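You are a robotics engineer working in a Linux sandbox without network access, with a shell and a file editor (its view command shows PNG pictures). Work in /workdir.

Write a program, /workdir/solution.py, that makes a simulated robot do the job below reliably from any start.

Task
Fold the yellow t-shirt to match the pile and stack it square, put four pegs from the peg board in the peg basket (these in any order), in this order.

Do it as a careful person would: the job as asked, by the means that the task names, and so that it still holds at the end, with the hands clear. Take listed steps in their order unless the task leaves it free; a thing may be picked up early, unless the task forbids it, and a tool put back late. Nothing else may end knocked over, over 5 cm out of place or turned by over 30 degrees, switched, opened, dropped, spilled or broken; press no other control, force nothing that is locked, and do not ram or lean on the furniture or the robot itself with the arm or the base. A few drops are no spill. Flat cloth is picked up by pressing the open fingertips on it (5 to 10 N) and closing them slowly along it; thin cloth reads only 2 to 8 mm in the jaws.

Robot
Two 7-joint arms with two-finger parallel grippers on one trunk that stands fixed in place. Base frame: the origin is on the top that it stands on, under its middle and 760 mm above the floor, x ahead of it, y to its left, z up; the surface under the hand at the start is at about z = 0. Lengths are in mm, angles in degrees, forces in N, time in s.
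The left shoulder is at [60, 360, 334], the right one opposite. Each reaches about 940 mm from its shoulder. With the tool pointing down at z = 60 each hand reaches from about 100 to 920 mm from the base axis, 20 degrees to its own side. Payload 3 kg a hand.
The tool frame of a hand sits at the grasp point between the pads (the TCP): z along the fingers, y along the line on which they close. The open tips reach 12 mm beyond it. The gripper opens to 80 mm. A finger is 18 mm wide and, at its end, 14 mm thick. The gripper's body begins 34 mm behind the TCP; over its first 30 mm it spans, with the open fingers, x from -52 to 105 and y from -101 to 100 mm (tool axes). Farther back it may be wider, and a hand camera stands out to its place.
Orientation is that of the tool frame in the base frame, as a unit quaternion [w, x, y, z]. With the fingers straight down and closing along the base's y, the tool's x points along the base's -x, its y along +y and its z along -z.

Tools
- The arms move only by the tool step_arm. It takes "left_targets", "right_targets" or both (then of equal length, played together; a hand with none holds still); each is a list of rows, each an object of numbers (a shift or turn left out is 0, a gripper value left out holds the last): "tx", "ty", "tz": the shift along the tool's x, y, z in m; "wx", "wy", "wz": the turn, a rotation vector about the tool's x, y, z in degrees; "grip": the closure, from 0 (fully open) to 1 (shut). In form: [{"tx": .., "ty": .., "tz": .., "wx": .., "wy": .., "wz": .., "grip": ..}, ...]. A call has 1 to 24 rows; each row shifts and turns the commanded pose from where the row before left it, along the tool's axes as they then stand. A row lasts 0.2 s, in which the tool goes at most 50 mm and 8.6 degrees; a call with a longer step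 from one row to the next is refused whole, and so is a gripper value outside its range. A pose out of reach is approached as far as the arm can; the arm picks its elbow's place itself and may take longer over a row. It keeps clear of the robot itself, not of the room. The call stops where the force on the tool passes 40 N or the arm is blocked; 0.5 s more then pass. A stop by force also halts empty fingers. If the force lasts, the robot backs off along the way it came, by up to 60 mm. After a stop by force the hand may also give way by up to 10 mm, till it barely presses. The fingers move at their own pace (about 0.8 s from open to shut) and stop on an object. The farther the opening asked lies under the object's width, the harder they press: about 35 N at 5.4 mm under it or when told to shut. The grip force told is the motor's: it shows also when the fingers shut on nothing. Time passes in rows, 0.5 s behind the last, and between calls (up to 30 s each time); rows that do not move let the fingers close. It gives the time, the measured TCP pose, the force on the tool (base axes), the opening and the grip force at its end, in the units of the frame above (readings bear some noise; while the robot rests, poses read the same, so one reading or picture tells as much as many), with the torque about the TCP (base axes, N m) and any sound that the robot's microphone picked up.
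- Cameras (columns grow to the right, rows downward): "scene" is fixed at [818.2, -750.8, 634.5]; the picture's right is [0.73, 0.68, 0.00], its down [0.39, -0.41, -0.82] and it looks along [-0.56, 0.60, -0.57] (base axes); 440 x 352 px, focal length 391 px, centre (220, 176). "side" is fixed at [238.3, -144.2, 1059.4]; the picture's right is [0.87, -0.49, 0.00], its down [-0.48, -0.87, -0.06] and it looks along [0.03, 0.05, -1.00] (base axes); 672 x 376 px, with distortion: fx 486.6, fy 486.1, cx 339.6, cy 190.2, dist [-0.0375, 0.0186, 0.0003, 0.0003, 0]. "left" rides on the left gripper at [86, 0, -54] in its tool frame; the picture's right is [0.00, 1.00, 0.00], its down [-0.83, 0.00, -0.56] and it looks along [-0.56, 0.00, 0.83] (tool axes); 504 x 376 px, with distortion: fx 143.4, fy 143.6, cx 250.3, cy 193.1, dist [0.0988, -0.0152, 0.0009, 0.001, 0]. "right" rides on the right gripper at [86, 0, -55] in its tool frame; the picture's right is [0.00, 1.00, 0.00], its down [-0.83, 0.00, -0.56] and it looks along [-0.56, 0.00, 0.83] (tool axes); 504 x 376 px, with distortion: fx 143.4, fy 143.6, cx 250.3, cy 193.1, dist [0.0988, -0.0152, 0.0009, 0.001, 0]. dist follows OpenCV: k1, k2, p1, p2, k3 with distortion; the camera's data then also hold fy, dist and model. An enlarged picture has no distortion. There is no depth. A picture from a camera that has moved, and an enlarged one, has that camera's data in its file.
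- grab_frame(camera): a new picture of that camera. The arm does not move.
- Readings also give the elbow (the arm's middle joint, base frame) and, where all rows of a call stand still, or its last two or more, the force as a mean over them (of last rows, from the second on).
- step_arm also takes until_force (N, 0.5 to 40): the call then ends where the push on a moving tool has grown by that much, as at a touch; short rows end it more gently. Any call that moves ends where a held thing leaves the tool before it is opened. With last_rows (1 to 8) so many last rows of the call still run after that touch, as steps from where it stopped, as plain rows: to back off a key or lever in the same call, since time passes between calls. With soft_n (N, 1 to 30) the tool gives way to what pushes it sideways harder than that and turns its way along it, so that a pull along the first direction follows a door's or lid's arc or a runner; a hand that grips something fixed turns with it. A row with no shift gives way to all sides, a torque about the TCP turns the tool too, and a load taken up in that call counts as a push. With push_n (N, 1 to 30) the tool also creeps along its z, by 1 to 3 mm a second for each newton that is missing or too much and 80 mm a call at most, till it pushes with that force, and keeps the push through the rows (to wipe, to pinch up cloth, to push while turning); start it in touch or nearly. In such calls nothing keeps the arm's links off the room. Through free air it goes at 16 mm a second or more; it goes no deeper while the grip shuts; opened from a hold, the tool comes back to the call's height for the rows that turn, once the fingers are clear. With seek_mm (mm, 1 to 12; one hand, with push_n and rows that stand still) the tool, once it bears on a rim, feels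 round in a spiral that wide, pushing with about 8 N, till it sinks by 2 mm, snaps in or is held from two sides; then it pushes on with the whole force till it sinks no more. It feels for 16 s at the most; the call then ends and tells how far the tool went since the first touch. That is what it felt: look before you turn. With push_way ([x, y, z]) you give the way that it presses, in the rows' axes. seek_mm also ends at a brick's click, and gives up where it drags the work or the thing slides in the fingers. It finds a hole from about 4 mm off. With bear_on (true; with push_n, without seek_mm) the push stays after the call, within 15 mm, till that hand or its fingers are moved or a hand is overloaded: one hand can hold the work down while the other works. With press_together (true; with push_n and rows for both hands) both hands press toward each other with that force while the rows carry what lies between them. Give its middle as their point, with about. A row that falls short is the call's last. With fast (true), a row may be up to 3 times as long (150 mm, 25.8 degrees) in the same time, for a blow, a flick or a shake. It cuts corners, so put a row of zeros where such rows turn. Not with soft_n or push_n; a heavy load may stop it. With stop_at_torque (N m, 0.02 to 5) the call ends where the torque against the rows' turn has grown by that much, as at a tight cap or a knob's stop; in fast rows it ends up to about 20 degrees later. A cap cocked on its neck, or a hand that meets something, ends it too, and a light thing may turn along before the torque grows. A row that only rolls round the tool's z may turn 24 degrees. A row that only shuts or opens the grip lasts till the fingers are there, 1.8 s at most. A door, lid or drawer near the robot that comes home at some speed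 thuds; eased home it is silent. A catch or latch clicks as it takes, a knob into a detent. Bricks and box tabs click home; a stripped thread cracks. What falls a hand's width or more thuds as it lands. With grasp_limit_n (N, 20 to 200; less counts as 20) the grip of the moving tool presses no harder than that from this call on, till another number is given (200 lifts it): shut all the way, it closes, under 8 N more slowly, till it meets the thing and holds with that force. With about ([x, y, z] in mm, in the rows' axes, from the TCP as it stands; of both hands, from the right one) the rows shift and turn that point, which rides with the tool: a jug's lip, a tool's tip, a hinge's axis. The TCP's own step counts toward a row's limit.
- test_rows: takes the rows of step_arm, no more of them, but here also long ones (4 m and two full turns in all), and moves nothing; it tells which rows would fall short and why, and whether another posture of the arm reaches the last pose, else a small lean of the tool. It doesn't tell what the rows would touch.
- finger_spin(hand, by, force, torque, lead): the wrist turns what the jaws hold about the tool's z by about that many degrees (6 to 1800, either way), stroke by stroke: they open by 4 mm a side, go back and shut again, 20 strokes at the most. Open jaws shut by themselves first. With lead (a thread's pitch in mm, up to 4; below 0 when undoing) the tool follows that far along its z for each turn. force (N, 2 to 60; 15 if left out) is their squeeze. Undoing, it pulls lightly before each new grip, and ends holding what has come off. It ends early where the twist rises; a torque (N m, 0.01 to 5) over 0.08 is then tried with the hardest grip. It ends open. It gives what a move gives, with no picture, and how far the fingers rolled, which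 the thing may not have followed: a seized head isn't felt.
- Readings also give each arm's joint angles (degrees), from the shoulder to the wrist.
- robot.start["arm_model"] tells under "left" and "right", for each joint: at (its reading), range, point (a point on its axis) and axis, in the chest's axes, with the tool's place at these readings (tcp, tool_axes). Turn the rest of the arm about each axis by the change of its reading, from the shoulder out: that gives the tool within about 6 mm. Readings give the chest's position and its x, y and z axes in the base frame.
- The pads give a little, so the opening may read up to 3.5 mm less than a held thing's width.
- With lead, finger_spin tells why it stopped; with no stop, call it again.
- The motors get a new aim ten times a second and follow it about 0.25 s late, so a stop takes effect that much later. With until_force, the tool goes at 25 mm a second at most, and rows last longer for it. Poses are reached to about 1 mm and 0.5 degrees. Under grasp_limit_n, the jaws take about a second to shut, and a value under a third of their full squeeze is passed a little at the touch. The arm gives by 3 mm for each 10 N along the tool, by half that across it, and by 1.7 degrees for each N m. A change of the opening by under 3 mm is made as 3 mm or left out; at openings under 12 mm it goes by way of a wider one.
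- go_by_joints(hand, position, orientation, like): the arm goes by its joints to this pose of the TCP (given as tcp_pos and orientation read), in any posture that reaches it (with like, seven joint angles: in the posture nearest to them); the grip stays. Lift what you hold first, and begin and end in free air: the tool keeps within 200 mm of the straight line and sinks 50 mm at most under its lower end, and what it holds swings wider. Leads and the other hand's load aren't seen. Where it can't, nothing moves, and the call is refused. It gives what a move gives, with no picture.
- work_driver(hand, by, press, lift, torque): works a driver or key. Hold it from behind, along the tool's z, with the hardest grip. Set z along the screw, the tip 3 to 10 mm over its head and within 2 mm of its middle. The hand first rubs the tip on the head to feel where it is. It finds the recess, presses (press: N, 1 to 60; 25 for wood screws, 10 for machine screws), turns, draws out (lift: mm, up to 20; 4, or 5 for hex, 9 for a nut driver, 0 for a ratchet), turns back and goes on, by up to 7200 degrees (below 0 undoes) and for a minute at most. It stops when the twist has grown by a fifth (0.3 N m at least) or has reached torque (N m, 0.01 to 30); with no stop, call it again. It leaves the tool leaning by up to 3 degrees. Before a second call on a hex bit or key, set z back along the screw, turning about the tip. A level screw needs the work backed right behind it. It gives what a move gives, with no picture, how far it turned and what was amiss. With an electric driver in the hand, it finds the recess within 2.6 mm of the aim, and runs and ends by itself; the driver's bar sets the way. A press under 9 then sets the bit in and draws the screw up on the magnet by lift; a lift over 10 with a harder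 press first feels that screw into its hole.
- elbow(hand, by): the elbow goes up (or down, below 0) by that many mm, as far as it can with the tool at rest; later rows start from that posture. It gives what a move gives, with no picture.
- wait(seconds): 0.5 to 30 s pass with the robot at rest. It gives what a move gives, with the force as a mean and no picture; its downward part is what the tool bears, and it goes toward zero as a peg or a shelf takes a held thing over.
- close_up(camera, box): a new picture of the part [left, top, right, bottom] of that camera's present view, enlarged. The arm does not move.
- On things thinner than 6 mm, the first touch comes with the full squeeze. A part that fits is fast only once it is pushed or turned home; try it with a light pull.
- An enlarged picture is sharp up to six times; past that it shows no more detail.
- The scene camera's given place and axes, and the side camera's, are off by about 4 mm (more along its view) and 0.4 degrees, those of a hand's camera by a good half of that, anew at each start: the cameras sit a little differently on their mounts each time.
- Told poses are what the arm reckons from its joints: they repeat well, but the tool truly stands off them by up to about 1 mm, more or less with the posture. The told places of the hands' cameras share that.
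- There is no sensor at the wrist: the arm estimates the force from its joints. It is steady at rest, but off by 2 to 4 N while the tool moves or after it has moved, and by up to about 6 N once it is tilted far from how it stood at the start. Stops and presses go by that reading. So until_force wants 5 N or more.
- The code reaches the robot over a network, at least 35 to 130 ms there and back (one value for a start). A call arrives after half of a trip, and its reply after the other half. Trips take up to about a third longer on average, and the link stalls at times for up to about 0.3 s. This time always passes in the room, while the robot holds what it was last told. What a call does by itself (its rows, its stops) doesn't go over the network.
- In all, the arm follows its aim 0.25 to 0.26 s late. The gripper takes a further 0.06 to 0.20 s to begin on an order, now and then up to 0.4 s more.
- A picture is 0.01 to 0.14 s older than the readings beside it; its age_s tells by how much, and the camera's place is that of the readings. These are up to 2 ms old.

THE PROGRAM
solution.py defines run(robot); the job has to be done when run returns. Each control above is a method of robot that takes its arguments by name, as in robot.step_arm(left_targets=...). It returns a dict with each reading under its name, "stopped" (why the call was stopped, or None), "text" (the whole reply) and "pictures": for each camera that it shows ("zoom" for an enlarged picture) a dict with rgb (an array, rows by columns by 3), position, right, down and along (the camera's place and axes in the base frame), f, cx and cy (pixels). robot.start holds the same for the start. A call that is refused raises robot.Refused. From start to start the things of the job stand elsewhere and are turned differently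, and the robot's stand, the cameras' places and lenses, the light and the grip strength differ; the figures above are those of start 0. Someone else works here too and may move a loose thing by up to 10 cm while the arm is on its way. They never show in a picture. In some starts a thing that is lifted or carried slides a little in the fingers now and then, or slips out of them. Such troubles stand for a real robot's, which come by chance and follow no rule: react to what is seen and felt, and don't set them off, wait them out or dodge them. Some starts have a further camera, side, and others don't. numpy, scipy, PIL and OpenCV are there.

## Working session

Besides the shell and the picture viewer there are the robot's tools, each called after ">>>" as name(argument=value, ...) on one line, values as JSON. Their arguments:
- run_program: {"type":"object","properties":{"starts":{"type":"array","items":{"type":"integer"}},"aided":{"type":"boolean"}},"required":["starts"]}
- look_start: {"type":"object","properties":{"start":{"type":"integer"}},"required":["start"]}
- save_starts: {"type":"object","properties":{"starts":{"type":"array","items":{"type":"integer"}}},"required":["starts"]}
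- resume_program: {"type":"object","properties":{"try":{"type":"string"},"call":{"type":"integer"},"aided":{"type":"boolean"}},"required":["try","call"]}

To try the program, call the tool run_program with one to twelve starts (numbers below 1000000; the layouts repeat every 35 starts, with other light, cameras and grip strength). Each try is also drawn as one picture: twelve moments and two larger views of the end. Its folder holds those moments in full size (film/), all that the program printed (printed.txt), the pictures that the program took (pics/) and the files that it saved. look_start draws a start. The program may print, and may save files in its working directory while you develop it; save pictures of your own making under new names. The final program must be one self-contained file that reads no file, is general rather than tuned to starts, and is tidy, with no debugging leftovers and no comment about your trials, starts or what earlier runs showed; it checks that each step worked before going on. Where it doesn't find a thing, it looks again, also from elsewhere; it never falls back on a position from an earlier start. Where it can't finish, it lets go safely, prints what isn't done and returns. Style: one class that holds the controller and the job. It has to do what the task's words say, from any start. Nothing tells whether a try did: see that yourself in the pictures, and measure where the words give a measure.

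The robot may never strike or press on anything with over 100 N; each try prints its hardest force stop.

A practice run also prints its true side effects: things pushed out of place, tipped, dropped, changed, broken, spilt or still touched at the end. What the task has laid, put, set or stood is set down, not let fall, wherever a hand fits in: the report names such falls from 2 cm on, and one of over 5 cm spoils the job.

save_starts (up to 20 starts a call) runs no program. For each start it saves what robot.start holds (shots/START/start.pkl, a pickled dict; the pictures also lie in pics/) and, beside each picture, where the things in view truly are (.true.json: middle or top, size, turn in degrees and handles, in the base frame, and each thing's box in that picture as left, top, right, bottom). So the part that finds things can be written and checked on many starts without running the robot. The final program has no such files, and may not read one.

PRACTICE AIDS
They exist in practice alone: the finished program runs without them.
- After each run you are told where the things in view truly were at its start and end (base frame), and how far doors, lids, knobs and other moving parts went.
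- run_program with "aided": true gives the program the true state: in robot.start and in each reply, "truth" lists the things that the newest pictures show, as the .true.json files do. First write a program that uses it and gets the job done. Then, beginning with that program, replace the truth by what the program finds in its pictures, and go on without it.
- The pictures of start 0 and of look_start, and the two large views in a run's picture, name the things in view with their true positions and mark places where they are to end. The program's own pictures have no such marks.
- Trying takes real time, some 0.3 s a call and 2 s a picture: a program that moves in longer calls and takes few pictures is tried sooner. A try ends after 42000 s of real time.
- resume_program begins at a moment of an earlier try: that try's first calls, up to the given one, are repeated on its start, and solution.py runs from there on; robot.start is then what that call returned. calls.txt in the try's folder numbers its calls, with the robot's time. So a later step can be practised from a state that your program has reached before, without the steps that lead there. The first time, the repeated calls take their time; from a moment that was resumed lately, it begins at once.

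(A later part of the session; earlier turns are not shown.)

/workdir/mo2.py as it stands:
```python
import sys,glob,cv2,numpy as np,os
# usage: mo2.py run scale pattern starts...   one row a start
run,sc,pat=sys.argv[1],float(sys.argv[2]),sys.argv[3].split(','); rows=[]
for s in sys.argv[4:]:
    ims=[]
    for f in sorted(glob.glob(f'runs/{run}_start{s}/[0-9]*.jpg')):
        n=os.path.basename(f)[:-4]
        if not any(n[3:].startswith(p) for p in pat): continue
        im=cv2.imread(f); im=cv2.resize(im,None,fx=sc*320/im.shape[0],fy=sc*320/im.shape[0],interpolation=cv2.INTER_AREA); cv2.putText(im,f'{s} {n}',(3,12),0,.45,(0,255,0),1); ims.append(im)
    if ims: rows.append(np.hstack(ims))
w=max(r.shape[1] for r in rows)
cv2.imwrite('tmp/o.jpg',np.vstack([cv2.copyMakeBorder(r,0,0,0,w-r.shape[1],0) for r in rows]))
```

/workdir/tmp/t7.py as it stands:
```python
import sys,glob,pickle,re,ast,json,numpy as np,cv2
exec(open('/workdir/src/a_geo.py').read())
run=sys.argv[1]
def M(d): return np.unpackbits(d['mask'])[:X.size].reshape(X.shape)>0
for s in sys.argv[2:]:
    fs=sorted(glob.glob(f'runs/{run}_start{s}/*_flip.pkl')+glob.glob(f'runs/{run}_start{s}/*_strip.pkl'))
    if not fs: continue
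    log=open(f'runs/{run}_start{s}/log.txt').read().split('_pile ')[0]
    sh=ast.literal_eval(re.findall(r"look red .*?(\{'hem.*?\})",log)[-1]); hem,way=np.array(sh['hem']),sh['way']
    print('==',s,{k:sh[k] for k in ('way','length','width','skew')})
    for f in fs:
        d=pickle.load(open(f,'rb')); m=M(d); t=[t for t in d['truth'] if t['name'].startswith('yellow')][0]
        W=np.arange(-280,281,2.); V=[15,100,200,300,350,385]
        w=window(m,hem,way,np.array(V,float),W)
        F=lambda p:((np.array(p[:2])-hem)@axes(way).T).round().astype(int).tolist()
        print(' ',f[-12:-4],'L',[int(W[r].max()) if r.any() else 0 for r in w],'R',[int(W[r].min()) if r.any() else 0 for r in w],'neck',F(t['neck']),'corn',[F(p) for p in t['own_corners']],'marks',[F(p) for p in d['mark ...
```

>>> run_program(starts=[1,3,15,18,24,25,28,30,26,34,9,2], aided=true)

```text
start 1: the program ran to its end; ended at 304 s after 167 calls; force stops 0; side effects: none; picture: runs/014_start1/film.png
truly, at the start (base frame, mm): yellow t-shirt middle [368.0, -72.0, 30.0], its own corners (two of the hem, then the upper outer ends) [[439.0, -65.0, 2.0], [384.0, -71.0, 1.0], [332.0, 29.0, 1.0], [428.0, -148.0, 1.0]], the middle of its top edge [281.0, -46.0, 4.0], 20% lying open; peg middle [328.0, -394.0, 18.0], turned 97.0 degrees; peg basket top [540.0, -424.0, 5.0], turned 80.0 degrees; peg middle [374.0, -390.0, 18.0], turned 92.0 degrees; peg middle [419.0, -386.0, 18.0], turned 99.0 degrees; peg middle [282.0, -398.0, 18.0], turned 90.0 degrees; peg board middle [351.0, -392.0, 5.0], turned 95.0 degrees; peg basket middle [540.0, -424.0, 25.0], turned 80.0 degrees
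truly, at the end (base frame, mm): yellow t-shirt middle [405.0, 325.0, 54.0], its own corners (two of the hem, then the upper outer ends) [[397.0, 244.0, 53.0], [336.0, 453.0, 13.0], [374.0, 328.0, 59.0], [454.0, 161.0, 4.0]], the middle of its top edge [296.0, 301.0, 76.0], 40% lying open; peg middle [564.0, -433.0, 13.0], turned 80.0 degrees; peg basket top [542.0, -424.0, 5.0], turned 80.0 degrees; peg middle [526.0, -425.0, 13.0], turned 79.0 degrees; peg middle [542.0, -408.0, 29.0], turned -10.0 degrees; peg middle [535.0, -448.0, 29.0], turned -11.0 degrees; folded blue t-shirt middle [394.0, 300.0, 41.0], turned 105.0 degrees; folded white t-shirt middle [390.0, 300.0, 20.0], turned 104.0 degrees; peg board middle [351.0, -392.0, 5.0], turned 95.0 degrees; linen board middle [393.0, 303.0, 5.0], turned 104.0 degrees; peg basket middle [542.0, -424.0, 25.0], turned 80.0 degrees; wooden tea box lid middle [250.0, 614.0, 71.0], turned to -0.0 degrees (shut 0.0, open 105.0); wooden tea box middle [250.0, 615.0, 34.0], turned 0.0 degrees
truly, parts that move: wooden tea box lid turns from 0 (shut) to 105 (open) degrees: -0 at the start, -0 to -0 on the way, -0 at the end
pegs 4

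start 3: the program ran to its end; ended at 674 s after 367 calls; force stops 2, the hardest at 82 N; side effects: none; picture: runs/014_start3/film.png
truly, at the start (base frame, mm): yellow t-shirt middle [368.0, -72.0, 30.0], its own corners (two of the hem, then the upper outer ends) [[439.0, -65.0, 2.0], [384.0, -71.0, 1.0], [332.0, 29.0, 1.0], [428.0, -148.0, 1.0]], the middle of its top edge [281.0, -46.0, 4.0], 20% lying open; peg middle [359.0, -342.0, 18.0], turned 99.0 degrees; peg basket top [537.0, -384.0, 5.0], turned 81.0 degrees; peg middle [314.0, -352.0, 18.0], turned 104.0 degrees; peg middle [404.0, -333.0, 18.0], turned 106.0 degrees; peg middle [272.0, -408.0, 18.0], turned -99.0 degrees; peg basket middle [537.0, -384.0, 25.0], turned 81.0 degrees; peg board middle [337.0, -347.0, 5.0], turned 102.0 degrees
truly, at the end (base frame, mm): yellow t-shirt middle [412.0, -19.0, 5.0], its own corners (two of the hem, then the upper outer ends) [[152.0, -106.0, 10.0], [244.0, 200.0, 5.0], [569.0, 52.0, 8.0], [436.0, -230.0, 2.0]], the middle of its top edge [601.0, -56.0, 4.0], 88% lying open; peg middle [547.0, -392.0, 13.0], turned 82.0 degrees; peg basket top [534.0, -384.0, 5.0], turned 81.0 degrees; peg middle [508.0, -385.0, 13.0], turned 82.0 degrees; peg middle [246.0, -217.0, 8.0], turned -98.0 degrees; peg middle [314.0, -352.0, 18.0], turned 104.0 degrees; folded blue t-shirt middle [413.0, 332.0, 41.0], turned 79.0 degrees; folded white t-shirt middle [413.0, 343.0, 20.0], turned 78.0 degrees; linen board middle [413.0, 335.0, 5.0], turned 78.0 degrees; peg board middle [337.0, -347.0, 5.0], turned 102.0 degrees; peg basket middle [534.0, -384.0, 25.0], turned 81.0 degrees; wooden tea box lid middle [250.0, 614.0, 71.0], turned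 to -0.0 degrees (shut 0.0, open 105.0); wooden tea box middle [250.0, 615.0, 34.0], turned 0.0 degrees
truly, parts that move: wooden tea box lid turns from 0 (shut) to 105 (open) degrees: -0 at the start, -0 to -0 on the way, -0 at the end
pegs 2

start 15: the program ran to its end; ended at 322 s after 155 calls; force stops 0; side effects: none; picture: runs/014_start15/film.png
truly, at the start (base frame, mm): yellow t-shirt middle [368.0, -22.0, 30.0], its own corners (two of the hem, then the upper outer ends) [[439.0, -15.0, 2.0], [384.0, -21.0, 1.0], [332.0, 79.0, 1.0], [428.0, -98.0, 1.0]], the middle of its top edge [281.0, 4.0, 4.0], 20% lying open; peg middle [381.0, -391.0, 18.0], turned 0.0 degrees; peg basket top [533.0, -360.0, 5.0], turned 89.0 degrees; peg middle [278.0, -372.0, 18.0], turned -99.0 degrees; peg middle [366.0, -325.0, 18.0], turned 87.0 degrees; peg middle [320.0, -324.0, 18.0], turned 92.0 degrees; peg basket middle [533.0, -360.0, 25.0], turned 89.0 degrees; peg board middle [343.0, -325.0, 5.0], turned 90.0 degrees
truly, at the end (base frame, mm): yellow t-shirt middle [440.0, -24.0, 10.0], its own corners (two of the hem, then the upper outer ends) [[223.0, -67.0, 6.0], [242.0, 30.0, 18.0], [587.0, 77.0, 2.0], [525.0, -61.0, 16.0]], the middle of its top edge [628.0, -59.0, 2.0], 55% lying open; peg middle [551.0, -363.0, 13.0], turned 88.0 degrees; peg basket top [533.0, -360.0, 5.0], turned 88.0 degrees; peg middle [512.0, -360.0, 13.0], turned 88.0 degrees; peg middle [534.0, -334.0, 29.0], turned 179.0 degrees; peg middle [529.0, -374.0, 29.0], turned -2.0 degrees; folded blue t-shirt middle [426.0, 332.0, 41.0], turned 73.0 degrees; folded white t-shirt middle [427.0, 338.0, 20.0], turned 71.0 degrees; linen board middle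 [426.0, 335.0, 5.0], turned 72.0 degrees; peg board middle [343.0, -325.0, 5.0], turned 90.0 degrees; peg basket middle [533.0, -360.0, 25.0], turned 88.0 degrees; wooden tea box lid middle [250.0, 664.0, 71.0], turned to -0.0 degrees (shut 0.0, open 105.0); wooden tea box middle [250.0, 665.0, 34.0], turned 0.0 degrees
truly, parts that move: wooden tea box lid turns from 0 (shut) to 105 (open) degrees: -0 at the start, -0 to -0 on the way, -0 at the end
pegs 4

start 18: the program ran to its end; ended at 378 s after 181 calls; force stops 1, the hardest at 40 N; side effects: none; picture: runs/014_start18/film.png
truly, at the start (base frame, mm): yellow t-shirt middle [368.0, -72.0, 30.0], its own corners (two of the hem, then the upper outer ends) [[439.0, -65.0, 2.0], [384.0, -71.0, 1.0], [332.0, 29.0, 1.0], [428.0, -148.0, 1.0]], the middle of its top edge [281.0, -46.0, 4.0], 20% lying open; peg middle [318.0, -367.0, 18.0], turned 85.0 degrees; peg basket top [536.0, -387.0, 5.0], turned 89.0 degrees; peg middle [247.0, -355.0, 17.0], turned -119.0 degrees; peg middle [409.0, -377.0, 18.0], turned 87.0 degrees; peg middle [364.0, -372.0, 18.0], turned 80.0 degrees; peg basket middle [536.0, -387.0, 25.0], turned 89.0 degrees; peg board middle [341.0, -369.0, 5.0], turned 83.0 degrees
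truly, at the end (base frame, mm): yellow t-shirt middle [408.0, 318.0, 63.0], its own corners (two of the hem, then the upper outer ends) [[367.0, 229.0, 38.0], [356.0, 403.0, 54.0], [408.0, 382.0, 76.0], [444.0, 271.0, 61.0]], the middle of its top edge [294.0, 342.0, 61.0], 32% lying open; peg middle [558.0, -389.0, 13.0], turned 89.0 degrees; peg basket top [537.0, -387.0, 5.0], turned 89.0 degrees; peg middle [519.0, -389.0, 13.0], turned 90.0 degrees; peg middle [530.0, -368.0, 29.0], turned -1.0 degrees; peg middle [532.0, -409.0, 29.0], turned 180.0 degrees; folded blue t-shirt middle [387.0, 327.0, 41.0], turned 76.0 degrees; folded white t-shirt middle [387.0, 335.0, 20.0], turned 75.0 degrees; peg board middle [341.0, -369.0, 5.0], turned 83.0 degrees; linen board middle [387.0, 329.0, 5.0], turned 76.0 degrees; peg basket middle [537.0, -387.0, 25.0], turned 89.0 degrees; wooden tea box lid middle [250.0, 614.0, 71.0], turned to -0.0 degrees (shut 0.0, open 105.0); wooden tea box middle [250.0, 615.0, 34.0], turned 0.0 degrees
truly, parts that move: wooden tea box lid turns from 0 (shut) to 105 (open) degrees: -0 at the start, -0 to -0 on the way, -0 at the end
pegs 4

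start 24: the program ran to its end; ended at 435 s after 223 calls; force stops 0; side effects: none; picture: runs/014_start24/film.png
truly, at the start (base frame, mm): yellow t-shirt middle [318.0, -22.0, 30.0], its own corners (two of the hem, then the upper outer ends) [[389.0, -15.0, 2.0], [334.0, -21.0, 1.0], [282.0, 79.0, 1.0], [378.0, -98.0, 1.0]], the middle of its top edge [231.0, 4.0, 4.0], 20% lying open; peg middle [218.0, -322.0, 18.0], turned -72.0 degrees; peg basket top [489.0, -353.0, 5.0], turned 83.0 degrees; peg middle [370.0, -338.0, 18.0], turned 98.0 degrees; peg middle [278.0, -344.0, 18.0], turned 96.0 degrees; peg middle [324.0, -341.0, 18.0], turned 91.0 degrees; peg basket middle [489.0, -353.0, 25.0], turned 83.0 degrees; peg board middle [301.0, -343.0, 5.0], turned 94.0 degrees
truly, at the end (base frame, mm): yellow t-shirt middle [368.0, 344.0, 67.0], its own corners (two of the hem, then the upper outer ends) [[348.0, 255.0, 53.0], [299.0, 406.0, 63.0], [262.0, 335.0, 76.0], [368.0, 271.0, 67.0]], the middle of its top edge [292.0, 327.0, 83.0], 30% lying open; peg middle [513.0, -329.0, 13.0], turned 83.0 degrees; peg basket top [491.0, -353.0, 5.0], turned 83.0 degrees; peg middle [470.0, -349.0, 13.0], turned 84.0 degrees; peg middle [493.0, -334.0, 29.0], turned -8.0 degrees; peg middle [489.0, -370.0, 29.0], turned 172.0 degrees; folded blue t-shirt middle [369.0, 343.0, 41.0], turned 121.0 degrees; folded white t-shirt middle [366.0, 350.0, 20.0], turned 120.0 degrees; linen board middle [367.0, 345.0, 5.0], turned 120.0 degrees; peg basket middle [491.0, -353.0, 25.0], turned 83.0 degrees; peg board middle [301.0, -343.0, 5.0], turned 94.0 degrees; wooden tea box lid middle [200.0, 664.0, 71.0], turned to -0.0 degrees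 (shut 0.0, open 105.0)
truly, parts that move: wooden tea box lid turns from 0 (shut) to 105 (open) degrees: -0 at the start, -0 to -0 on the way, -0 at the end
pegs 4

start 25: the program ran to its end; ended at 385 s after 198 calls; force stops 2, the hardest at 62 N; side effects: none; picture: runs/014_start25/film.png
truly, at the start (base frame, mm): yellow t-shirt middle [368.0, -72.0, 30.0], its own corners (two of the hem, then the upper outer ends) [[439.0, -65.0, 2.0], [384.0, -71.0, 1.0], [332.0, 29.0, 1.0], [428.0, -148.0, 1.0]], the middle of its top edge [281.0, -46.0, 4.0], 20% lying open; peg middle [244.0, -369.0, 18.0], turned 145.0 degrees; peg basket top [538.0, -414.0, 5.0], turned 102.0 degrees; peg middle [402.0, -351.0, 18.0], turned 99.0 degrees; peg middle [356.0, -354.0, 18.0], turned 92.0 degrees; peg middle [311.0, -358.0, 18.0], turned 97.0 degrees; peg basket middle [538.0, -414.0, 25.0], turned 102.0 degrees; peg board middle [334.0, -356.0, 5.0], turned 95.0 degrees; folded blue t-shirt middle [390.0, 309.0, 41.0], turned 96.0 degrees
truly, at the end (base frame, mm): yellow t-shirt middle [401.0, 301.0, 62.0], its own corners (two of the hem, then the upper outer ends) [[364.0, 173.0, 3.0], [345.0, 373.0, 53.0], [376.0, 346.0, 66.0], [401.0, 286.0, 71.0]], the middle of its top edge [272.0, 296.0, 48.0], 35% lying open; peg middle [559.0, -413.0, 13.0], turned 102.0 degrees; peg basket top [539.0, -415.0, 5.0], turned 102.0 degrees; peg middle [520.0, -424.0, 13.0], turned 102.0 degrees; peg middle [529.0, -394.0, 29.0], turned 12.0 degrees; peg middle [541.0, -434.0, 29.0], turned 12.0 degrees; folded blue t-shirt middle [390.0, 309.0, 41.0], turned 96.0 degrees; folded white t-shirt middle [386.0, 309.0, 20.0], turned 95.0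 degrees; peg board middle [334.0, -356.0, 5.0], turned 95.0 degrees; linen board middle [390.0, 312.0, 5.0], turned 96.0 degrees; peg basket middle [539.0, -415.0, 25.0], turned 102.0 degrees; wooden tea box lid middle [250.0, 614.0, 71.0], turned to -0.0 degrees (shut 0.0, open 105.0); wooden tea box middle [250.0, 615.0, 34.0], turned 0.0 degrees
truly, parts that move: wooden tea box lid turns from 0 (shut) to 105 (open) degrees: -0 at the start, -0 to -0 on the way, -0 at the end
pegs 4

start 28: the program ran to its end; ended at 303 s after 158 calls; force stops 1, the hardest at 122 N; side effects: none; picture: runs/014_start28/film.png
truly, at the start (base frame, mm): yellow t-shirt middle [386.0, -47.0, 30.0], its own corners (two of the hem, then the upper outer ends) [[315.0, -55.0, 2.0], [370.0, -49.0, 1.0], [422.0, -149.0, 1.0], [326.0, 28.0, 1.0]], the middle of its top edge [473.0, -74.0, 4.0], 20% lying open; peg middle [405.0, -428.0, 18.0], turned 78.0 degrees; peg basket top [538.0, -405.0, 5.0], turned 94.0 degrees; peg middle [316.0, -403.0, 18.0], turned 76.0 degrees; peg middle [272.0, -390.0, 18.0], turned 69.0 degrees; peg middle [361.0, -416.0, 18.0], turned 71.0 degrees; peg basket middle [538.0, -405.0, 25.0], turned 94.0 degrees; peg board middle [338.0, -409.0, 5.0], turned 74.0 degrees
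truly, at the end (base frame, mm): yellow t-shirt middle [416.0, -45.0, 7.0], its own corners (two of the hem, then the upper outer ends) [[177.0, -139.0, 14.0], [217.0, 43.0, 18.0], [524.0, 9.0, 6.0], [500.0, -138.0, 19.0]], the middle of its top edge [616.0, -72.0, 2.0], 76% lying open; peg middle [552.0, -409.0, 13.0], turned 94.0 degrees; peg basket top [536.0, -405.0, 5.0], turned 94.0 degrees; peg middle [510.0, -413.0, 13.0], turned 94.0 degrees; peg middle [526.0, -387.0, 29.0], turned 2.0 degrees; peg middle [534.0, -426.0, 29.0], turned 2.0 degrees; folded blue t-shirt middle [392.0, 283.0, 41.0], turned 77.0 degrees; peg board middle [338.0, -409.0, 5.0], turned 74.0 degrees; folded white t-shirt middle [393.0, 292.0, 20.0], turned 76.0 degrees; peg basket middle [536.0, -405.0, 25.0], turned 94.0 degrees; linen board middle [392.0, 286.0, 5.0], turned 76.0 degrees; wooden tea box lid middle [250.0, 614.0, 71.0], turned to -0.0 degrees (shut 0.0, open 105.0); wooden tea box middle [250.0, 615.0, 34.0], turned 0.0 degrees
truly, parts that move: wooden tea box lid turns from 0 (shut) to 105 (open) degrees: -0 at the start, -0 to -0 on the way, -0 at the end
pegs 4

start 30: the program ran to its end; ended at 323 s after 172 calls; force stops 0; side effects: none; picture: runs/014_start30/film.png
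truly, at the start (base frame, mm): yellow t-shirt middle [368.0, -72.0, 30.0], its own corners (two of the hem, then the upper outer ends) [[439.0, -65.0, 2.0], [384.0, -71.0, 1.0], [332.0, 29.0, 1.0], [428.0, -148.0, 1.0]], the middle of its top edge [281.0, -46.0, 4.0], 20% lying open; peg middle [316.0, -354.0, 18.0], turned 106.0 degrees; peg basket top [537.0, -424.0, 5.0], turned 93.0 degrees; peg middle [361.0, -342.0, 18.0], turned 101.0 degrees; peg middle [406.0, -331.0, 18.0], turned 108.0 degrees; peg middle [272.0, -365.0, 18.0], turned 99.0 degrees; peg basket middle [537.0, -424.0, 25.0], turned 93.0 degrees; peg board middle [339.0, -348.0, 5.0], turned 104.0 degrees; folded blue t-shirt middle [428.0, 273.0, 41.0], turned 120.0 degrees; folded white t-shirt middle [425.0, 280.0, 20.0], turned 119.0 degrees; linen board middle [427.0, 275.0, 5.0], turned 119.0 degrees
truly, at the end (base frame, mm): yellow t-shirt middle [447.0, 276.0, 67.0], its own corners (two of the hem, then the upper outer ends) [[415.0, 227.0, 53.0], [395.0, 263.0, 53.0], [405.0, 331.0, 75.0], [456.0, 232.0, 61.0]], the middle of its top edge [337.0, 243.0, 53.0], 27% lying open; peg middle [556.0, -428.0, 13.0], turned 92.0 degrees; peg basket top [539.0, -425.0, 5.0], turned 93.0 degrees; peg middle [516.0, -429.0, 13.0], turned 91.0 degrees; peg middle [544.0, -403.0, 29.0], turned 2.0 degrees; peg middle [537.0, -444.0, 29.0], turned 2.0 degrees; folded blue t-shirt middle [428.0, 273.0, 41.0], turned 120.0 degrees; folded white t-shirt middle [425.0, 280.0, 20.0], turned 119.0 degrees; peg board middle [339.0, -348.0, 5.0], turned 104.0 degrees; peg basket middle [539.0, -425.0, 25.0], turned 93.0 degrees; linen board middle [427.0, 275.0, 5.0], turned 119.0 degrees; wooden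 tea box lid middle [250.0, 614.0, 71.0], turned to -0.0 degrees (shut 0.0, open 105.0); wooden tea box middle [250.0, 615.0, 34.0], turned 0.0 degrees
truly, parts that move: wooden tea box lid turns from 0 (shut) to 105 (open) degrees: -0 at the start, -0 to -0 on the way, -0 at the end
pegs 4

start 26: the program ran to its end; ended at 247 s after 110 calls; force stops 0; side effects: none; picture: runs/014_start26/film.png
truly, at the start (base frame, mm): yellow t-shirt middle [376.0, 56.0, 30.0], its own corners (two of the hem, then the upper outer ends) [[392.0, 93.0, 1.0], [395.0, 41.0, 1.0], [396.0, -57.0, 1.0], [317.0, 96.0, 1.0]], the middle of its top edge [390.0, 37.0, 46.0], 20% lying open; peg middle [322.0, -297.0, 18.0], turned 96.0 degrees; peg basket top [549.0, -271.0, 5.0], turned 87.0 degrees; peg middle [368.0, -294.0, 18.0], turned 91.0 degrees; peg middle [276.0, -300.0, 18.0], turned 89.0 degrees; peg middle [429.0, -259.0, 18.0], turned 108.0 degrees; peg basket middle [549.0, -271.0, 25.0], turned 87.0 degrees; peg board middle [345.0, -296.0, 5.0], turned 94.0 degrees
truly, at the end (base frame, mm): yellow t-shirt middle [426.0, 12.0, 8.0], its own corners (two of the hem, then the upper outer ends) [[206.0, 7.0, 16.0], [221.0, 97.0, 14.0], [553.0, 77.0, 11.0], [531.0, -11.0, 18.0]], the middle of its top edge [616.0, -10.0, 2.0], 54% lying open; peg middle [322.0, -297.0, 18.0], turned 96.0 degrees; peg basket top [538.0, -269.0, 5.0], turned 88.0 degrees; peg middle [368.0, -294.0, 18.0], turned 91.0 degrees; peg middle [276.0, -300.0, 18.0], turned 89.0 degrees; peg middle [429.0, -259.0, 18.0], turned 108.0 degrees; folded blue t-shirt middle [395.0, 399.0, 41.0], turned 66.0 degrees; folded white t-shirt middle [398.0, 399.0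, 20.0], turned 64.0 degrees; linen board middle [396.0, 401.0, 5.0], turned 65.0 degrees; peg board middle [345.0, -296.0, 5.0], turned 94.0 degrees; peg basket middle [538.0, -269.0, 25.0], turned 88.0 degrees; wooden tea box lid middle [250.0, 714.0, 71.0], turned to -0.0 degrees (shut 0.0, open 105.0)
truly, parts that move: wooden tea box lid turns from 0 (shut) to 105 (open) degrees: -0 at the start, -0 to -0 on the way, -0 at the end

start 34: the program ran to its end; ended at 290 s after 151 calls; force stops 0; side effects: none; picture: runs/014_start34/film.png
truly, at the start (base frame, mm): yellow t-shirt middle [368.0, -22.0, 30.0], its own corners (two of the hem, then the upper outer ends) [[439.0, -15.0, 2.0], [384.0, -21.0, 1.0], [332.0, 79.0, 1.0], [428.0, -98.0, 1.0]], the middle of its top edge [281.0, 4.0, 4.0], 20% lying open; peg middle [315.0, -349.0, 18.0], turned 78.0 degrees; peg basket top [535.0, -333.0, 5.0], turned 84.0 degrees; peg middle [359.0, -360.0, 18.0], turned 73.0 degrees; peg middle [404.0, -371.0, 18.0], turned 80.0 degrees; peg middle [287.0, -425.0, 8.0], turned 163.0 degrees; peg board middle [337.0, -354.0, 5.0], turned 76.0 degrees; peg basket middle [535.0, -333.0, 25.0], turned 84.0 degrees
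truly, at the end (base frame, mm): yellow t-shirt middle [424.0, 39.0, 8.0], its own corners (two of the hem, then the upper outer ends) [[184.0, -78.0, 2.0], [278.0, 224.0, 8.0], [503.0, 92.0, 32.0], [510.0, -27.0, 23.0]], the middle of its top edge [618.0, 24.0, 4.0], 71% lying open; peg middle [560.0, -336.0, 13.0], turned 84.0 degrees; peg basket top [536.0, -333.0, 5.0], turned 84.0 degrees; peg middle [519.0, -334.0, 13.0], turned 84.0 degrees; peg middle [532.0, -314.0, 29.0], turned -5.0 degrees; peg middle [536.0, -353.0, 29.0], turned -6.0 degrees; folded blue t-shirt middle [367.0, 389.0, 41.0], turned 91.0 degrees; folded white t-shirt middle [364.0, 394.0, 20.0], turned 90.0 degrees; linen board middle [366.0, 392.0, 5.0], turned 91.0 degrees; peg board middle [337.0, -354.0, 5.0], turned 76.0 degrees; peg basket middle [536.0, -333.0, 25.0], turned 84.0 degrees; wooden tea box lid middle [250.0, 664.0, 71.0], turned to -0.0 degrees (shut 0.0, open 105.0); wooden tea box middle [250.0, 665.0, 34.0], turned 0.0 degrees
truly, parts that move: wooden tea box lid turns from 0 (shut) to 105 (open) degrees: -0 at the start, -0 to -0 on the way, -0 at the end
pegs 4

start 9: the program ran to its end; ended at 354 s after 180 calls; force stops 0; side effects: none; picture: runs/014_start9/film.png
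truly, at the start (base frame, mm): yellow t-shirt middle [328.0, 24.0, 30.0], its own corners (two of the hem, then the upper outer ends) [[312.0, -13.0, 1.0], [309.0, 39.0, 1.0], [308.0, 137.0, 1.0], [387.0, -16.0, 1.0]], the middle of its top edge [314.0, 43.0, 46.0], 20% lying open; peg middle [356.0, -240.0, 18.0], turned 102.0 degrees; peg basket top [491.0, -280.0, 5.0], turned 97.0 degrees; peg middle [311.0, -247.0, 18.0], turned 95.0 degrees; peg middle [254.0, -325.0, 18.0], turned -172.0 degrees; peg middle [265.0, -253.0, 18.0], turned 100.0 degrees; peg basket middle [491.0, -280.0, 25.0], turned 97.0 degrees; peg board middle [288.0, -250.0, 5.0], turned 98.0 degrees
truly, at the end (base frame, mm): yellow t-shirt middle [397.0, 31.0, 8.0], its own corners (two of the hem, then the upper outer ends) [[187.0, -88.0, 19.0], [198.0, 115.0, 34.0], [535.0, 62.0, 11.0], [525.0, -96.0, 17.0]], the middle of its top edge [580.0, 41.0, 1.0], 69% lying open; peg middle [507.0, -281.0, 13.0], turned 98.0 degrees; peg basket top [491.0, -280.0, 5.0], turned 97.0 degrees; peg middle [467.0, -282.0, 13.0], turned 98.0 degrees; peg middle [489.0, -257.0, 29.0], turned 8.0 degrees; peg middle [492.0, -296.0, 29.0], turned -174.0 degrees; folded blue t-shirt middle [320.0, 387.0, 41.0], turned 73.0 degrees; folded white t-shirt middle [321.0, 393.0, 20.0], turned 72.0 degrees; linen board middle [321.0, 390.0, 5.0], turned 72.0 degrees; peg basket middle [491.0, -280.0, 25.0], turned 97.0 degrees; peg board middle [288.0, -250.0, 5.0], turned 98.0 degrees
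pegs 4

start 2: the program ran to its end; ended at 249 s after 137 calls; force stops 4, the hardest at 194 N; side effects: none; picture: runs/014_start2/film.png
truly, at the start (base frame, mm): yellow t-shirt middle [386.0, -47.0, 30.0], its own corners (two of the hem, then the upper outer ends) [[315.0, -55.0, 2.0], [370.0, -49.0, 1.0], [422.0, -149.0, 1.0], [326.0, 28.0, 1.0]], the middle of its top edge [473.0, -74.0, 4.0], 20% lying open; peg middle [248.0, -344.0, 16.0], turned -82.0 degrees; peg basket top [553.0, -372.0, 5.0], turned 89.0 degrees; peg middle [314.0, -383.0, 18.0], turned 56.0 degrees; peg middle [322.0, -506.0, 8.0], turned 147.0 degrees; peg middle [351.0, -410.0, 18.0], turned 51.0 degrees; peg board middle [332.0, -396.0, 5.0], turned 54.0 degrees; peg basket middle [553.0, -372.0, 25.0], turned 89.0 degrees
truly, at the end (base frame, mm): yellow t-shirt middle [430.0, -36.0, 7.0], its own corners (two of the hem, then the upper outer ends) [[220.0, -146.0, 24.0], [278.0, 142.0, 14.0], [567.0, 42.0, 36.0], [537.0, -156.0, 21.0]], the middle of its top edge [621.0, -72.0, 4.0], 76% lying open; peg middle [571.0, -375.0, 13.0], turned 88.0 degrees; peg basket top [554.0, -372.0, 5.0], turned 89.0 degrees; peg middle [531.0, -389.0, 13.0], turned 90.0 degrees; peg middle [558.0, -350.0, 29.0], turned -179.0 degrees; peg middle [550.0, -390.0, 29.0], turned 180.0 degrees; folded blue t-shirt middle [391.0, 307.0, 41.0], turned 89.0 degrees; folded white t-shirt middle [389.0, 314.0, 20.0], turned 87.0 degrees; peg board middle [332.0, -396.0, 5.0], turned 54.0 degrees; linen board middle [391.0, 310.0, 5.0], turned 88.0 degrees; peg basket middle [554.0, -372.0, 25.0], turned 89.0 degrees; wooden tea box lid middle [250.0, 614.0, 71.0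], turned to -0.0 degrees (shut 0.0, open 105.0); wooden tea box middle [250.0, 615.0, 34.0], turned 0.0 degrees
truly, parts that move: wooden tea box lid turns from 0 (shut) to 105 (open) degrees: -0 at the start, -0 to -0 on the way, -0 at the end
pegs 4
```

```bash
cd /workdir; grep -B1 "passed its limit" runs/014*/log.txt | grep -v TROUBLE | grep -v "^--" | cut -c10-225 | sed 's/the force on the tool passed its limit//; s/(the readings.*//; s/log.txt//'; for s in 1 3 15 18 24 25 28 30 26 34 9 2; do echo == $s; awk '/END/{exit} 1' runs/014_start$s/log.txt | grep "TROUBLE\|   strip\|   stack\|MISSED" | cut -c1-170; grep -B1 END runs/014_start$s/log.txt | head -1 | cut -c1-14; done;  python3 mo2.py 014 0.62 tuck,flip,strip,stack 1 15 18 24 25 30
```

```text
start18/-[3426|321.4] take_peg {'until_force': 5} 13 L 255 -330 23 (-0 0 -9) F 0 -2 3 w33.9 g0 j57/23
start18/:       stopped in row 11 (left hand):  at 40 N 
start2/-[1854| 93.5] pinch 7 L 460 12 348 (115 72 -208) F -0 0 1 w29.6 g0 j0/64 R 348 -126 240 (-56 269 -100) F -1 -0 -1 w29.8 g0 j-24/13
start2/:       stopped in row 5 (left hand):  at 83 N 
start2/-[1868| 99.6] pinch 7 L 473 24 327 (100 60 -187) F 1 2 -0 w29.6 g0 j0/60 R 340 -98 224 (-47 240 -84) F -2 0 1 w29.8 g0 j-20/13
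start2/:       stopped in row 6 (left hand):  at 98 N 
start2/-[1879|105.1] pinch 7 L 456 13 348 (117 70 -208) F 1 1 1 w29.6 g0 j-1/65 R 350 -127 239 (-55 269 -99) F -1 1 -1 w29.8 g0 j-23/10
start2/:       stopped in row 5 (left hand):  at 194 N 
start2/-[1889|109.3] pinch 7 L 484 30 309 (89 53 -169) F 0 1 -1 w29.6 g0 j4/65 R 332 -78 214 (-44 217 -74) F -1 2 -2 w29.8 g0 j-16/12
start2/:       stopped in row 6 (right hand):  at 51 N 
start25/-[1823| 83.7] pinch 7 L 456 5 326 (95 44 -186) F -1 -0 1 w29.8 g0 j0/23 R 314 -108 225 (-67 239 -85) F -2 -2 -2 w30.1 g0 j-28/32
start25/:       stopped in row 6 (left hand):  at 62 N 
start25/-[1836| 89.2] pinch 7 L 464 8 319 (87 41 -179) F -1 0 -0 w29.8 g0 j1/22 R 313 -93 220 (-64 224 -80) F -2 -2 -4 w30.1 g0 j-25/33
start25/:       stopped in row 6 (left hand):  at 61 N 
start28/-[2009| 93.5] pinch 7 L 455 -21 350 (118 60 -210) F -1 0 1 w30.1 g0 j3/23 R 330 -138 240 (-75 264 -100) F -2 0 0 w29.7 g0 j-28/6
start28/:       stopped in row 5 (left hand):  at 122 N 
start3/-[1526| 69.5] pinch 7 L 453 26 330 (92 48 -190) F -1 -1 0 w30.0 g0 j-3/48 R 318 -95 229 (-72 253 -89) F -1 -1 0 w30.0 g0 j-23/19
start3/:       stopped in row 6 (left hand):  at 82 N 
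start3/-[1952| 95.5] pinch 7 L 454 23 332 (95 52 -192) F 0 -1 2 w29.8 g0 j-4/66 R 317 -93 228 (-67 265 -88) F -1 0 0 w30.0 g0 j-25/29
start3/:       stopped in row 6 (left hand):  at 82 N 
== 1
    strip [416.6, -44.0] -8.4 407.4 213.1 207.9 -115.8 108.3
    MISSED ['right']
    stack [5.6, 20.4] -1.5 [215.8, 253.7] edges 58.0 out 19.5 red 3264.0 [28.1, 10.1]
    keep 16_fi
== 3
    TROUBLE stopped in row 6 (left hand): the force on the tool passed its limit at 82 N (the readings are from after the stop); the commanded pose is now the measured on
    MISSED ['right']
    MISSED ['right']
    TROUBLE the cloth is not caught fold_side>pinch
    TROUBLE stopped in row 6 (left hand): the force on the tool passed its limit at 82 N (the readings are from after the stop); the commanded pose is now the measured on
    MISSED ['right']
    MISSED ['right']
    TROUBLE the cloth is not caught fold_side>pinch
    TROUBLE a side does not stay folded in fold_shirt>fold_side
[2281|123.4] r
== 15
    strip [417.1, -16.0] -1.78 402.9 198.7 203.8 -96.0 98.4
    MISSED ['left']
    MISSED ['left']
    TROUBLE the cloth is not caught fold_shirt>lift_strip>pinch
[3201|173.7] r
== 18
    TROUBLE a hand cannot get to its place open_out>shake>spread>hoist>pinch>travel
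    strip [400.7, -30.2] -8.7 421.5 213.1 215.4 -103.7 102.8
    stack [6.4, 0.8] -1.5 [205.4, 214.0] edges 18.6 out 17.6 red 3116.0 [46.4, -1.0]
    keep 17_fi
== 24
    strip [373.1, -14.7] -0.46 401.4 204.6 201.0 -96.2 102.1
    stack [-4.3, -3.6] 3.0 [203.8, 203.5] edges 19.8 out 10.6 red 2808.0 [23.5, -0.4]
    keep 19_fi
== 25
    MISSED ['right']
    MISSED ['right']
    TROUBLE the cloth is not caught fold_side>pinch
    TROUBLE stopped in row 6 (left hand): the force on the tool passed its limit at 62 N (the readings are from after the stop); the commanded pose is now the measured on
    TROUBLE stopped in row 6 (left hand): the force on the tool passed its limit at 61 N (the readings are from after the stop); the commanded pose is now the measured on
    MISSED ['left']
    MISSED ['left']
    TROUBLE the cloth is not caught fold_side>pinch
    strip [400.5, -54.8] -6.0 423.8 204.2 215.4 -103.1 96.4
    stack [-4.1, -5.8] 2.0 [229.9, 206.0] edges 20.7 out 10.3 red 2768.0 [30.7, -7.7]
    keep 19_fi
== 28
    TROUBLE stopped in row 5 (left hand): the force on the tool passed its limit at 122 N (the readings are from after the stop) (hand on the other arm); the commanded po
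    MISSED ['right']
    TROUBLE a side does not stay folded in fold_shirt>fold_side
[2748|157.4] r
== 30
    strip [403.8, -71.7] -5.5 418.6 194.7 209.6 -97.7 95.6
    stack [10.5, -7.2] -3.0 [224.7, 169.7] edges 20.3 out 9.4 red 3140.0 [35.6, 7.4]
    keep 15_fi
== 26
    MISSED ['right']
    MISSED ['right']
    TROUBLE the cloth is not caught fold_side>pinch
    TROUBLE a side does not stay folded in fold_shirt>fold_side
[3576|245.5] r
== 34
    MISSED ['right']
    MISSED ['right']
    TROUBLE the cloth is not caught fold_side>pinch
    MISSED ['right']
    MISSED ['right']
    TROUBLE the cloth is not caught fold_side>pinch
    TROUBLE a side does not stay folded in fold_shirt>fold_side
[2687|152.4] r
== 9
    TROUBLE a side does not stay folded in fold_shirt>fold_side
[2562|143.9] r
== 2
    TROUBLE stopped in row 5 (left hand): the force on the tool passed its limit at 83 N (the readings are from after the stop); the commanded pose is now the measured on
    TROUBLE stopped in row 6 (left hand): the force on the tool passed its limit at 98 N (the readings are from after the stop); the commanded pose is now the measured on
    TROUBLE stopped in row 5 (left hand): the force on the tool passed its limit at 194 N (the readings are from after the stop) (hand on the other arm); the commanded po
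    TROUBLE stopped in row 6 (right hand): the force on the tool passed its limit at 51 N (the readings are from after the stop); the commanded pose is now the measured o
    TROUBLE a side does not stay folded in fold_shirt>fold_side
[1899|113.9] r
```

View /workdir/tmp/o.jpg

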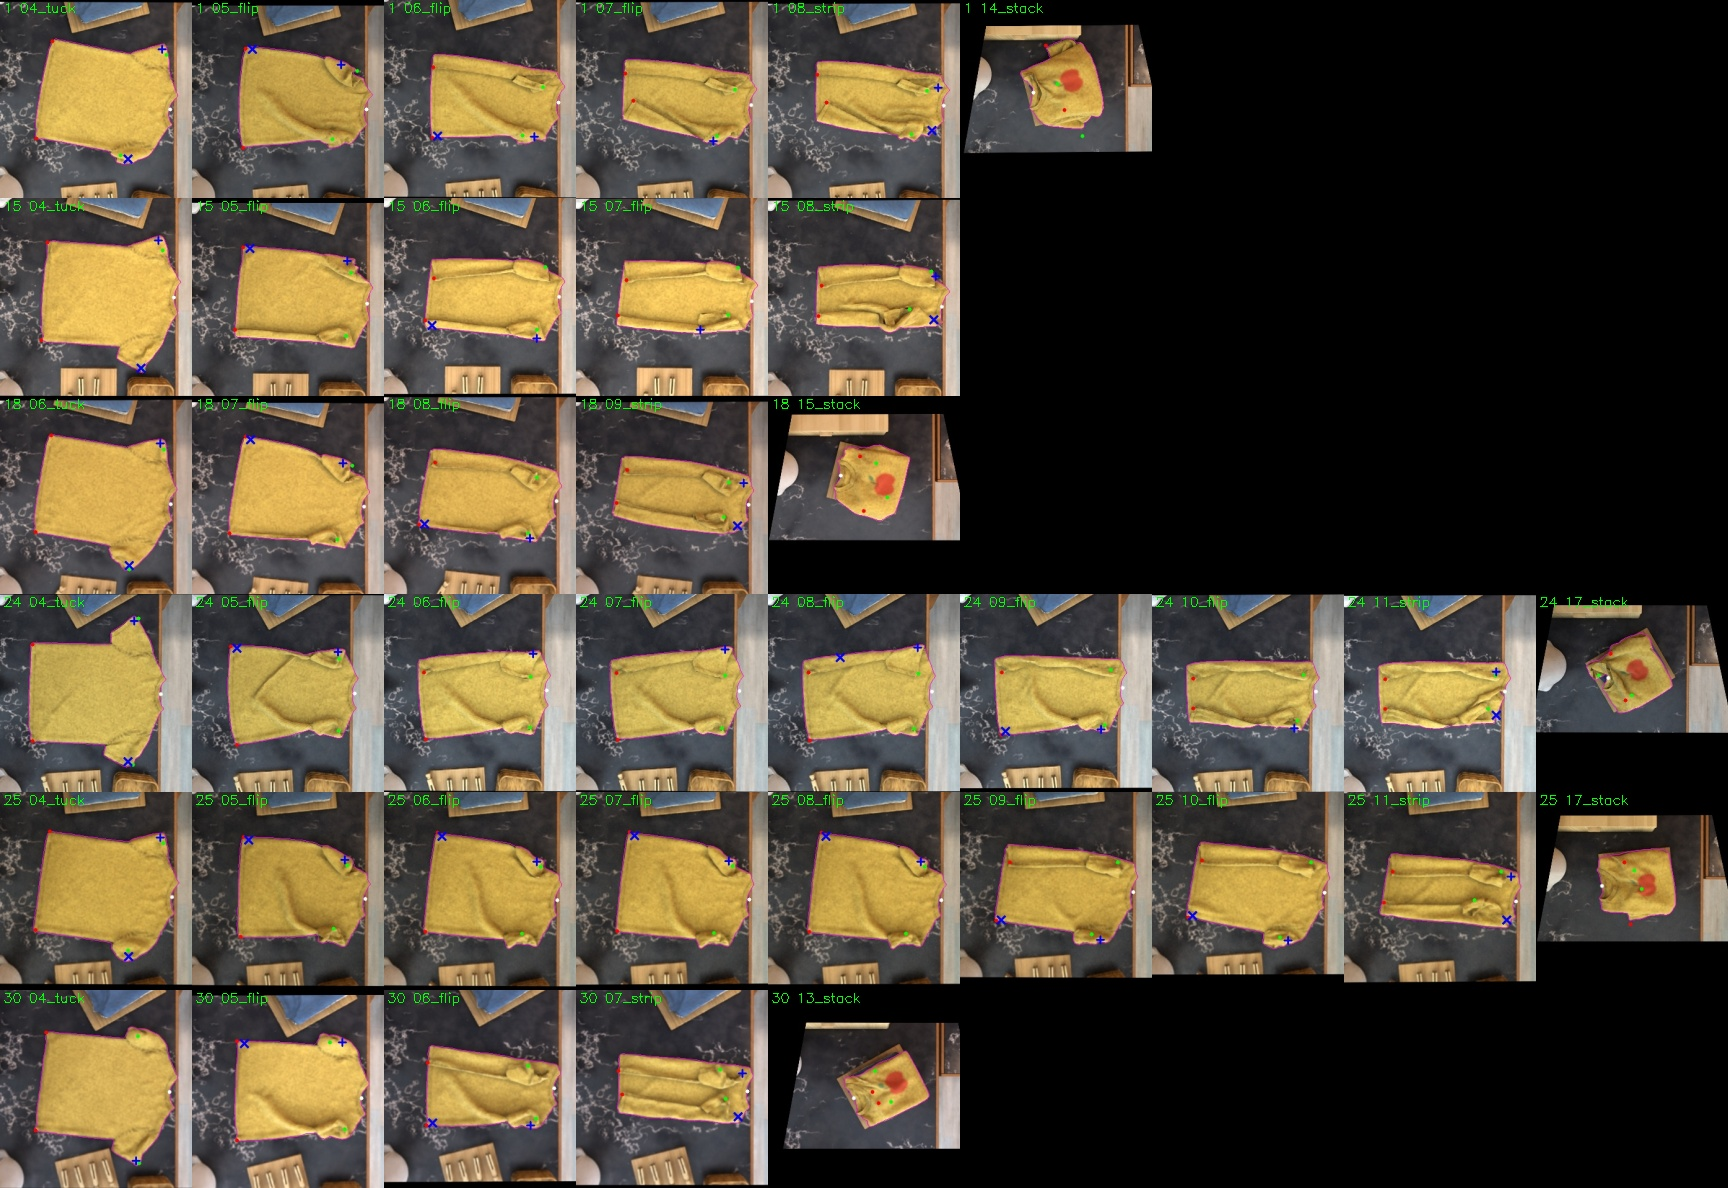

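```bash
cd /workdir; for s in 34 25; do echo == $s; awk '/_flip /{p=1} p' runs/014_start$s/log.txt | head -17 | cut -c1-150; done; python3 mo2.py 014 0.62 tuck,flip,strip,stack 3 28 26 34 9; grep -h "pile" runs/014_start1/log.txt | head -3 | cut -c1-100; sed -i "s/split('_pile ')\[0\]/split('_flip ')[0]/; s/fs=sorted(glob.glob(f'runs\/{run}_start{s}\/\*_flip.pkl')/fs=sorted(glob.glob(f'runs\/{run}_start{s}\/*_tuck.pkl')+glob.glob(f'runs\/{run}_start{s}\/*_flip.pkl')/" tmp/t7.py; python3 tmp/t7.py 014 18 30 15
```

```text
== 34
    keep 05_flip [[200.0, -120.0, 2.0], [217.0, 200.0, 11.0], [529.0, 147.0, 1.0], [525.0, -36.0, 23.0]] [624.0, 29.0, 3.0] 0.83 51.0
[1456| 70.9] pinch 8 L 541 169 139 (1 -0 1) F 1 1 0 w30.0 g0 j13/14 R 239 194 138 (-3 0 2) F -0 -1 -0 w29.6 g0 j22/-25
[1489| 73.0] pinch 4 L 542 168 24 (-1 1 -0) F 1 1 -2 w30.0 g0 j30/8 R 234 195 24 (1 -1 -0) F 0 0 0 w29.6 g0 j37/-16
[1553| 75.4] pinch {'push_n': 7} 5 L 543 168 16 (-0 -0 8) F -0 0 7 w3.2 g33 j31/8 R 235 197 15 (-1 -1 9) F -0 -1 6 w0.0 g26 j38/-15
    MISSED ['right']
[1593| 77.1] pinch 1 R 236 198 17 (-0 -1 -2) F 0 1 4 w37.6 g0 j38/-15
[1650| 79.2] pinch {'push_n': 7} 5 R 236 198 15 (0 0 2) F -1 -1 6 w0.0 g26 j38/-15
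    MISSED ['right']
[1689| 80.8] pinch 1 R 236 198 18 (-0 -1 -2) F -0 0 3 w44.0 g0 j38/-15
[1738| 83.2] pinch {'push_n': 7} 5 R 236 198 15 (0 0 2) F -1 -2 6 w0.0 g26 j38/-15
    TROUBLE the cloth is not caught fold_side>pinch
[1775| 84.9] fold_side 1 L 543 168 16 (-0 0 -0) F 1 1 2 w30.4 g0 j31/8 R 236 199 17 (0 -0 -1) F -1 0 4 w29.6 g0 j38/-15
[1802| 88.4] clear 14 L 340 8 556 (-0 4 4) F 2 0 -2 w40.4 g0 j-9/26 R 398 -402 333 (2 2 7) F -2 1 -0 w40.0 g0 j-47/-36
    keep 06_flip [[189.0, -103.0, 2.0], [222.0, 218.0, 7.0], [529.0, 152.0, 1.0], [519.0, -34.0, 22.0]] [622.0, 26.0, 4.0] 0.83 52.0
[1808| 90.8] pinch 8 L 542 169 140 (-0 -0 0) F 1 -0 -1 w30.4 g0 j13/12 R 243 210 140 (1 -0 -0) F 1 0 -0 w30.0 g0 j23/-18
[1821| 92.1] pinch 4 L 543 169 24 (-1 0 -0) F 2 0 -1 w30.4 g0 j30/7 R 244 212 23 (-1 -2 1) F 0 -1 -0 w30.0 g0 j38/-11
[1874| 94.2] pinch {'push_n': 7} 5 L 544 168 16 (-1 1 8) F 1 -2 6 w4.0 g33 j31/7 R 246 213 15 (-1 -1 8) F -0 -2 7 w0.0 g24 j39/-11
== 25
    keep 05_flip [[215.0, -198.0, 6.0], [226.0, 124.0, 9.0], [561.0, 31.0, 16.0], [516.0, -173.0, 17.0]] [618.0, -76.0, 2.0] 0.8 45.0
[1358| 62.2] pinch 7 L 551 49 139 (0 2 1) F -2 0 -0 w29.9 g0 j21/-1 R 244 114 140 (-1 0 -0) F 1 -1 -1 w29.8 g0 j13/35
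[1391| 64.4] pinch 4 L 552 51 25 (-1 -1 -1) F 0 0 1 w29.9 g0 j35/-1 R 242 115 24 (1 -0 -0) F -0 -3 -2 w29.8 g0 j31/19
[1473| 67.2] pinch {'push_n': 7} 5 L 552 51 20 (-0 1 5) F -2 -0 8 w3.8 g30 j36/0 R 243 116 16 (-0 -1 9) F 0 -4 6 w0.0 g24 j32/18
    MISSED ['right']
[1529| 69.0] pinch 1 R 243 117 17 (-0 -1 -2) F 0 -2 2 w37.8 g0 j32/18
[1610| 71.4] pinch {'push_n': 7} 5 R 244 116 16 (-0 1 2) F -1 -5 7 w0.0 g24 j32/18
    MISSED ['right']
[1675| 73.5] pinch 1 R 244 117 18 (-0 -1 -2) F 1 -2 1 w44.2 g0 j32/19
[1736| 75.6] pinch {'push_n': 7} 5 R 244 116 16 (0 1 2) F -0 -4 6 w0.0 g20 j32/18
    TROUBLE the cloth is not caught fold_side>pinch
[1788| 77.7] fold_side 1 L 553 50 21 (-0 0 -1) F -0 0 2 w29.8 g0 j36/0 R 244 116 17 (-0 0 -2) F 1 -1 0 w29.9 g0 j32/18
[1817| 81.1] clear 13 L 338 -51 555 (2 2 5) F -1 2 2 w39.8 g0 j0/11 R 398 -401 335 (2 1 5) F -0 -2 -0 w40.0 g0 j-38/10
    keep 06_flip [[193.0, -178.0, 6.0], [231.0, 142.0, 5.0], [564.0, 33.0, 12.0], [503.0, -183.0, 26.0]] [618.0, -75.0, 2.0] 0.83 41.0
[1823| 83.7] pinch 7 L 456 5 326 (95 44 -186) F -1 -0 1 w29.8 g0 j0/23 R 314 -108 225 (-67 239 -85) F -2 -2 -2 w30.1 g0 j-28/32
       stopped in row 6 (left hand): the force on the tool passed its limit at 62 N (the readings are from after the stop); the commanded pose is now 
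    TROUBLE stopped in row 6 (left hand): the force on the tool passed its limit at 62 N (the readings are from after the stop); the commanded pose is
    pile [396.8, 302.2] 15.0 [201.2, 170.4] {'centre': [394.0, 300.0, 41.0], 'size': [189.0, 229.0, 
    keep 09_pile [[249.0, -54.0, 9.0], [218.0, 35.0, 20.0], [573.0, -17.0, 35.0], [522.0, -157.0, 1.
[2501|142.9] lay_on_pile 12 L 376 368 481 (-0 1 1) F 1 -1 -2 w4.0 g33 j-53/-29 R 413 234 483 (-1 0 -
== 18 {'way': -9.7, 'length': 431.2, 'width': 322.0, 'skew': 0}
  /06_tuck L [160, 162, 160, 182, 202, 184] R [-162, -160, -162, -218, -218, -170] neck [429, 3] corn [[15, -159], [12, 156], [377, 173], [332, -227]] marks [[363, 191], [330, -215]]
  /07_flip L [158, 164, 158, 146, 142, 106] R [-150, -152, -144, -140, -140, -140] neck [433, 4] corn [[19, -155], [19, 161], [372, 127], [365, -116]] marks [[344, 130], [37, 155]]
  /08_flip L [100, 106, 114, 110, 104, 102] R [-150, -148, -144, -140, -140, -140] neck [435, 2] corn [[12, -149], [29, 59], [361, 66], [361, -116]] marks [[371, -132], [29, -142]]
  09_strip L [92, 102, 110, 110, 104, 102] R [-102, -112, -112, -106, -102, -92] neck [436, 5] corn [[14, -60], [29, 49], [361, 66], [363, -48]] marks [[408, 72], [410, -68]]
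== 30 {'way': -4.5, 'length': 428.4, 'width': 328.0, 'skew': 10}
  /04_tuck L [162, 162, 160, 194, 186, 164] R [-162, -166, -170, -232, -206, -160] neck [418, -2] corn [[-3, -159], [6, 158], [303, 170], [337, -239]] marks [[327, -232]]
  /05_flip L [152, 156, 158, 192, 184, 160] R [-100, -164, -144, -142, -138, -132] neck [418, -2] corn [[28, -170], [2, 150], [303, 170], [371, -105]] marks [[341, 172], [26, 144]]
  /06_flip L [100, 94, 92, 80, 78, 76] R [-124, -156, -144, -144, -140, -132] neck [420, -5] corn [[19, -157], [8, 44], [329, 59], [370, -108]] marks [[354, -132], [38, -148]]
  07_strip L [86, 86, 86, 80, 78, 78] R [-100, -114, -112, -110, -114, -108] neck [423, -3] corn [[23, -46], [5, 31], [330, 61], [356, -33]] marks [[402, 52], [400, -88]]
== 15 {'way': -3.3, 'length': 430.8, 'width': 326.0, 'skew': 6}
  /04_tuck L [162, 162, 160, 174, 194, 184] R [-162, -164, -166, -230, -212, -168] neck [423, 3] corn [[5, -159], [7, 156], [380, 153], [339, -236]] marks [[364, 185], [330, -231]]
  /05_flip L [158, 162, 160, 152, 146, 120] R [-130, -130, -132, -134, -142, -146] neck [428, 2] corn [[7, -108], [17, 160], [369, 98], [365, -107]] marks [[355, 134], [39, 157]]
  /06_flip L [98, 106, 110, 114, 108, 94] R [-122, -126, -130, -134, -142, -144] neck [428, 0] corn [[0, -101], [21, 38], [379, 94], [361, -109]] marks [[364, -138], [24, -114]]
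  /07_flip L [98, 106, 108, 114, 110, 98] R [-110, -118, -122, -116, -110, -106] neck [430, -6] corn [[1, -78], [23, 38], [380, 98], [357, -55]] marks [[270, -109]]
  08_strip L [0, 98, 104, 108, 102, 94] R [0, -102, -98, -94, -92, -86] neck [426, -20] corn [[29, -72], [32, 26], [384, 93], [321, -33]] marks [[398, 77], [402, -63]]
```

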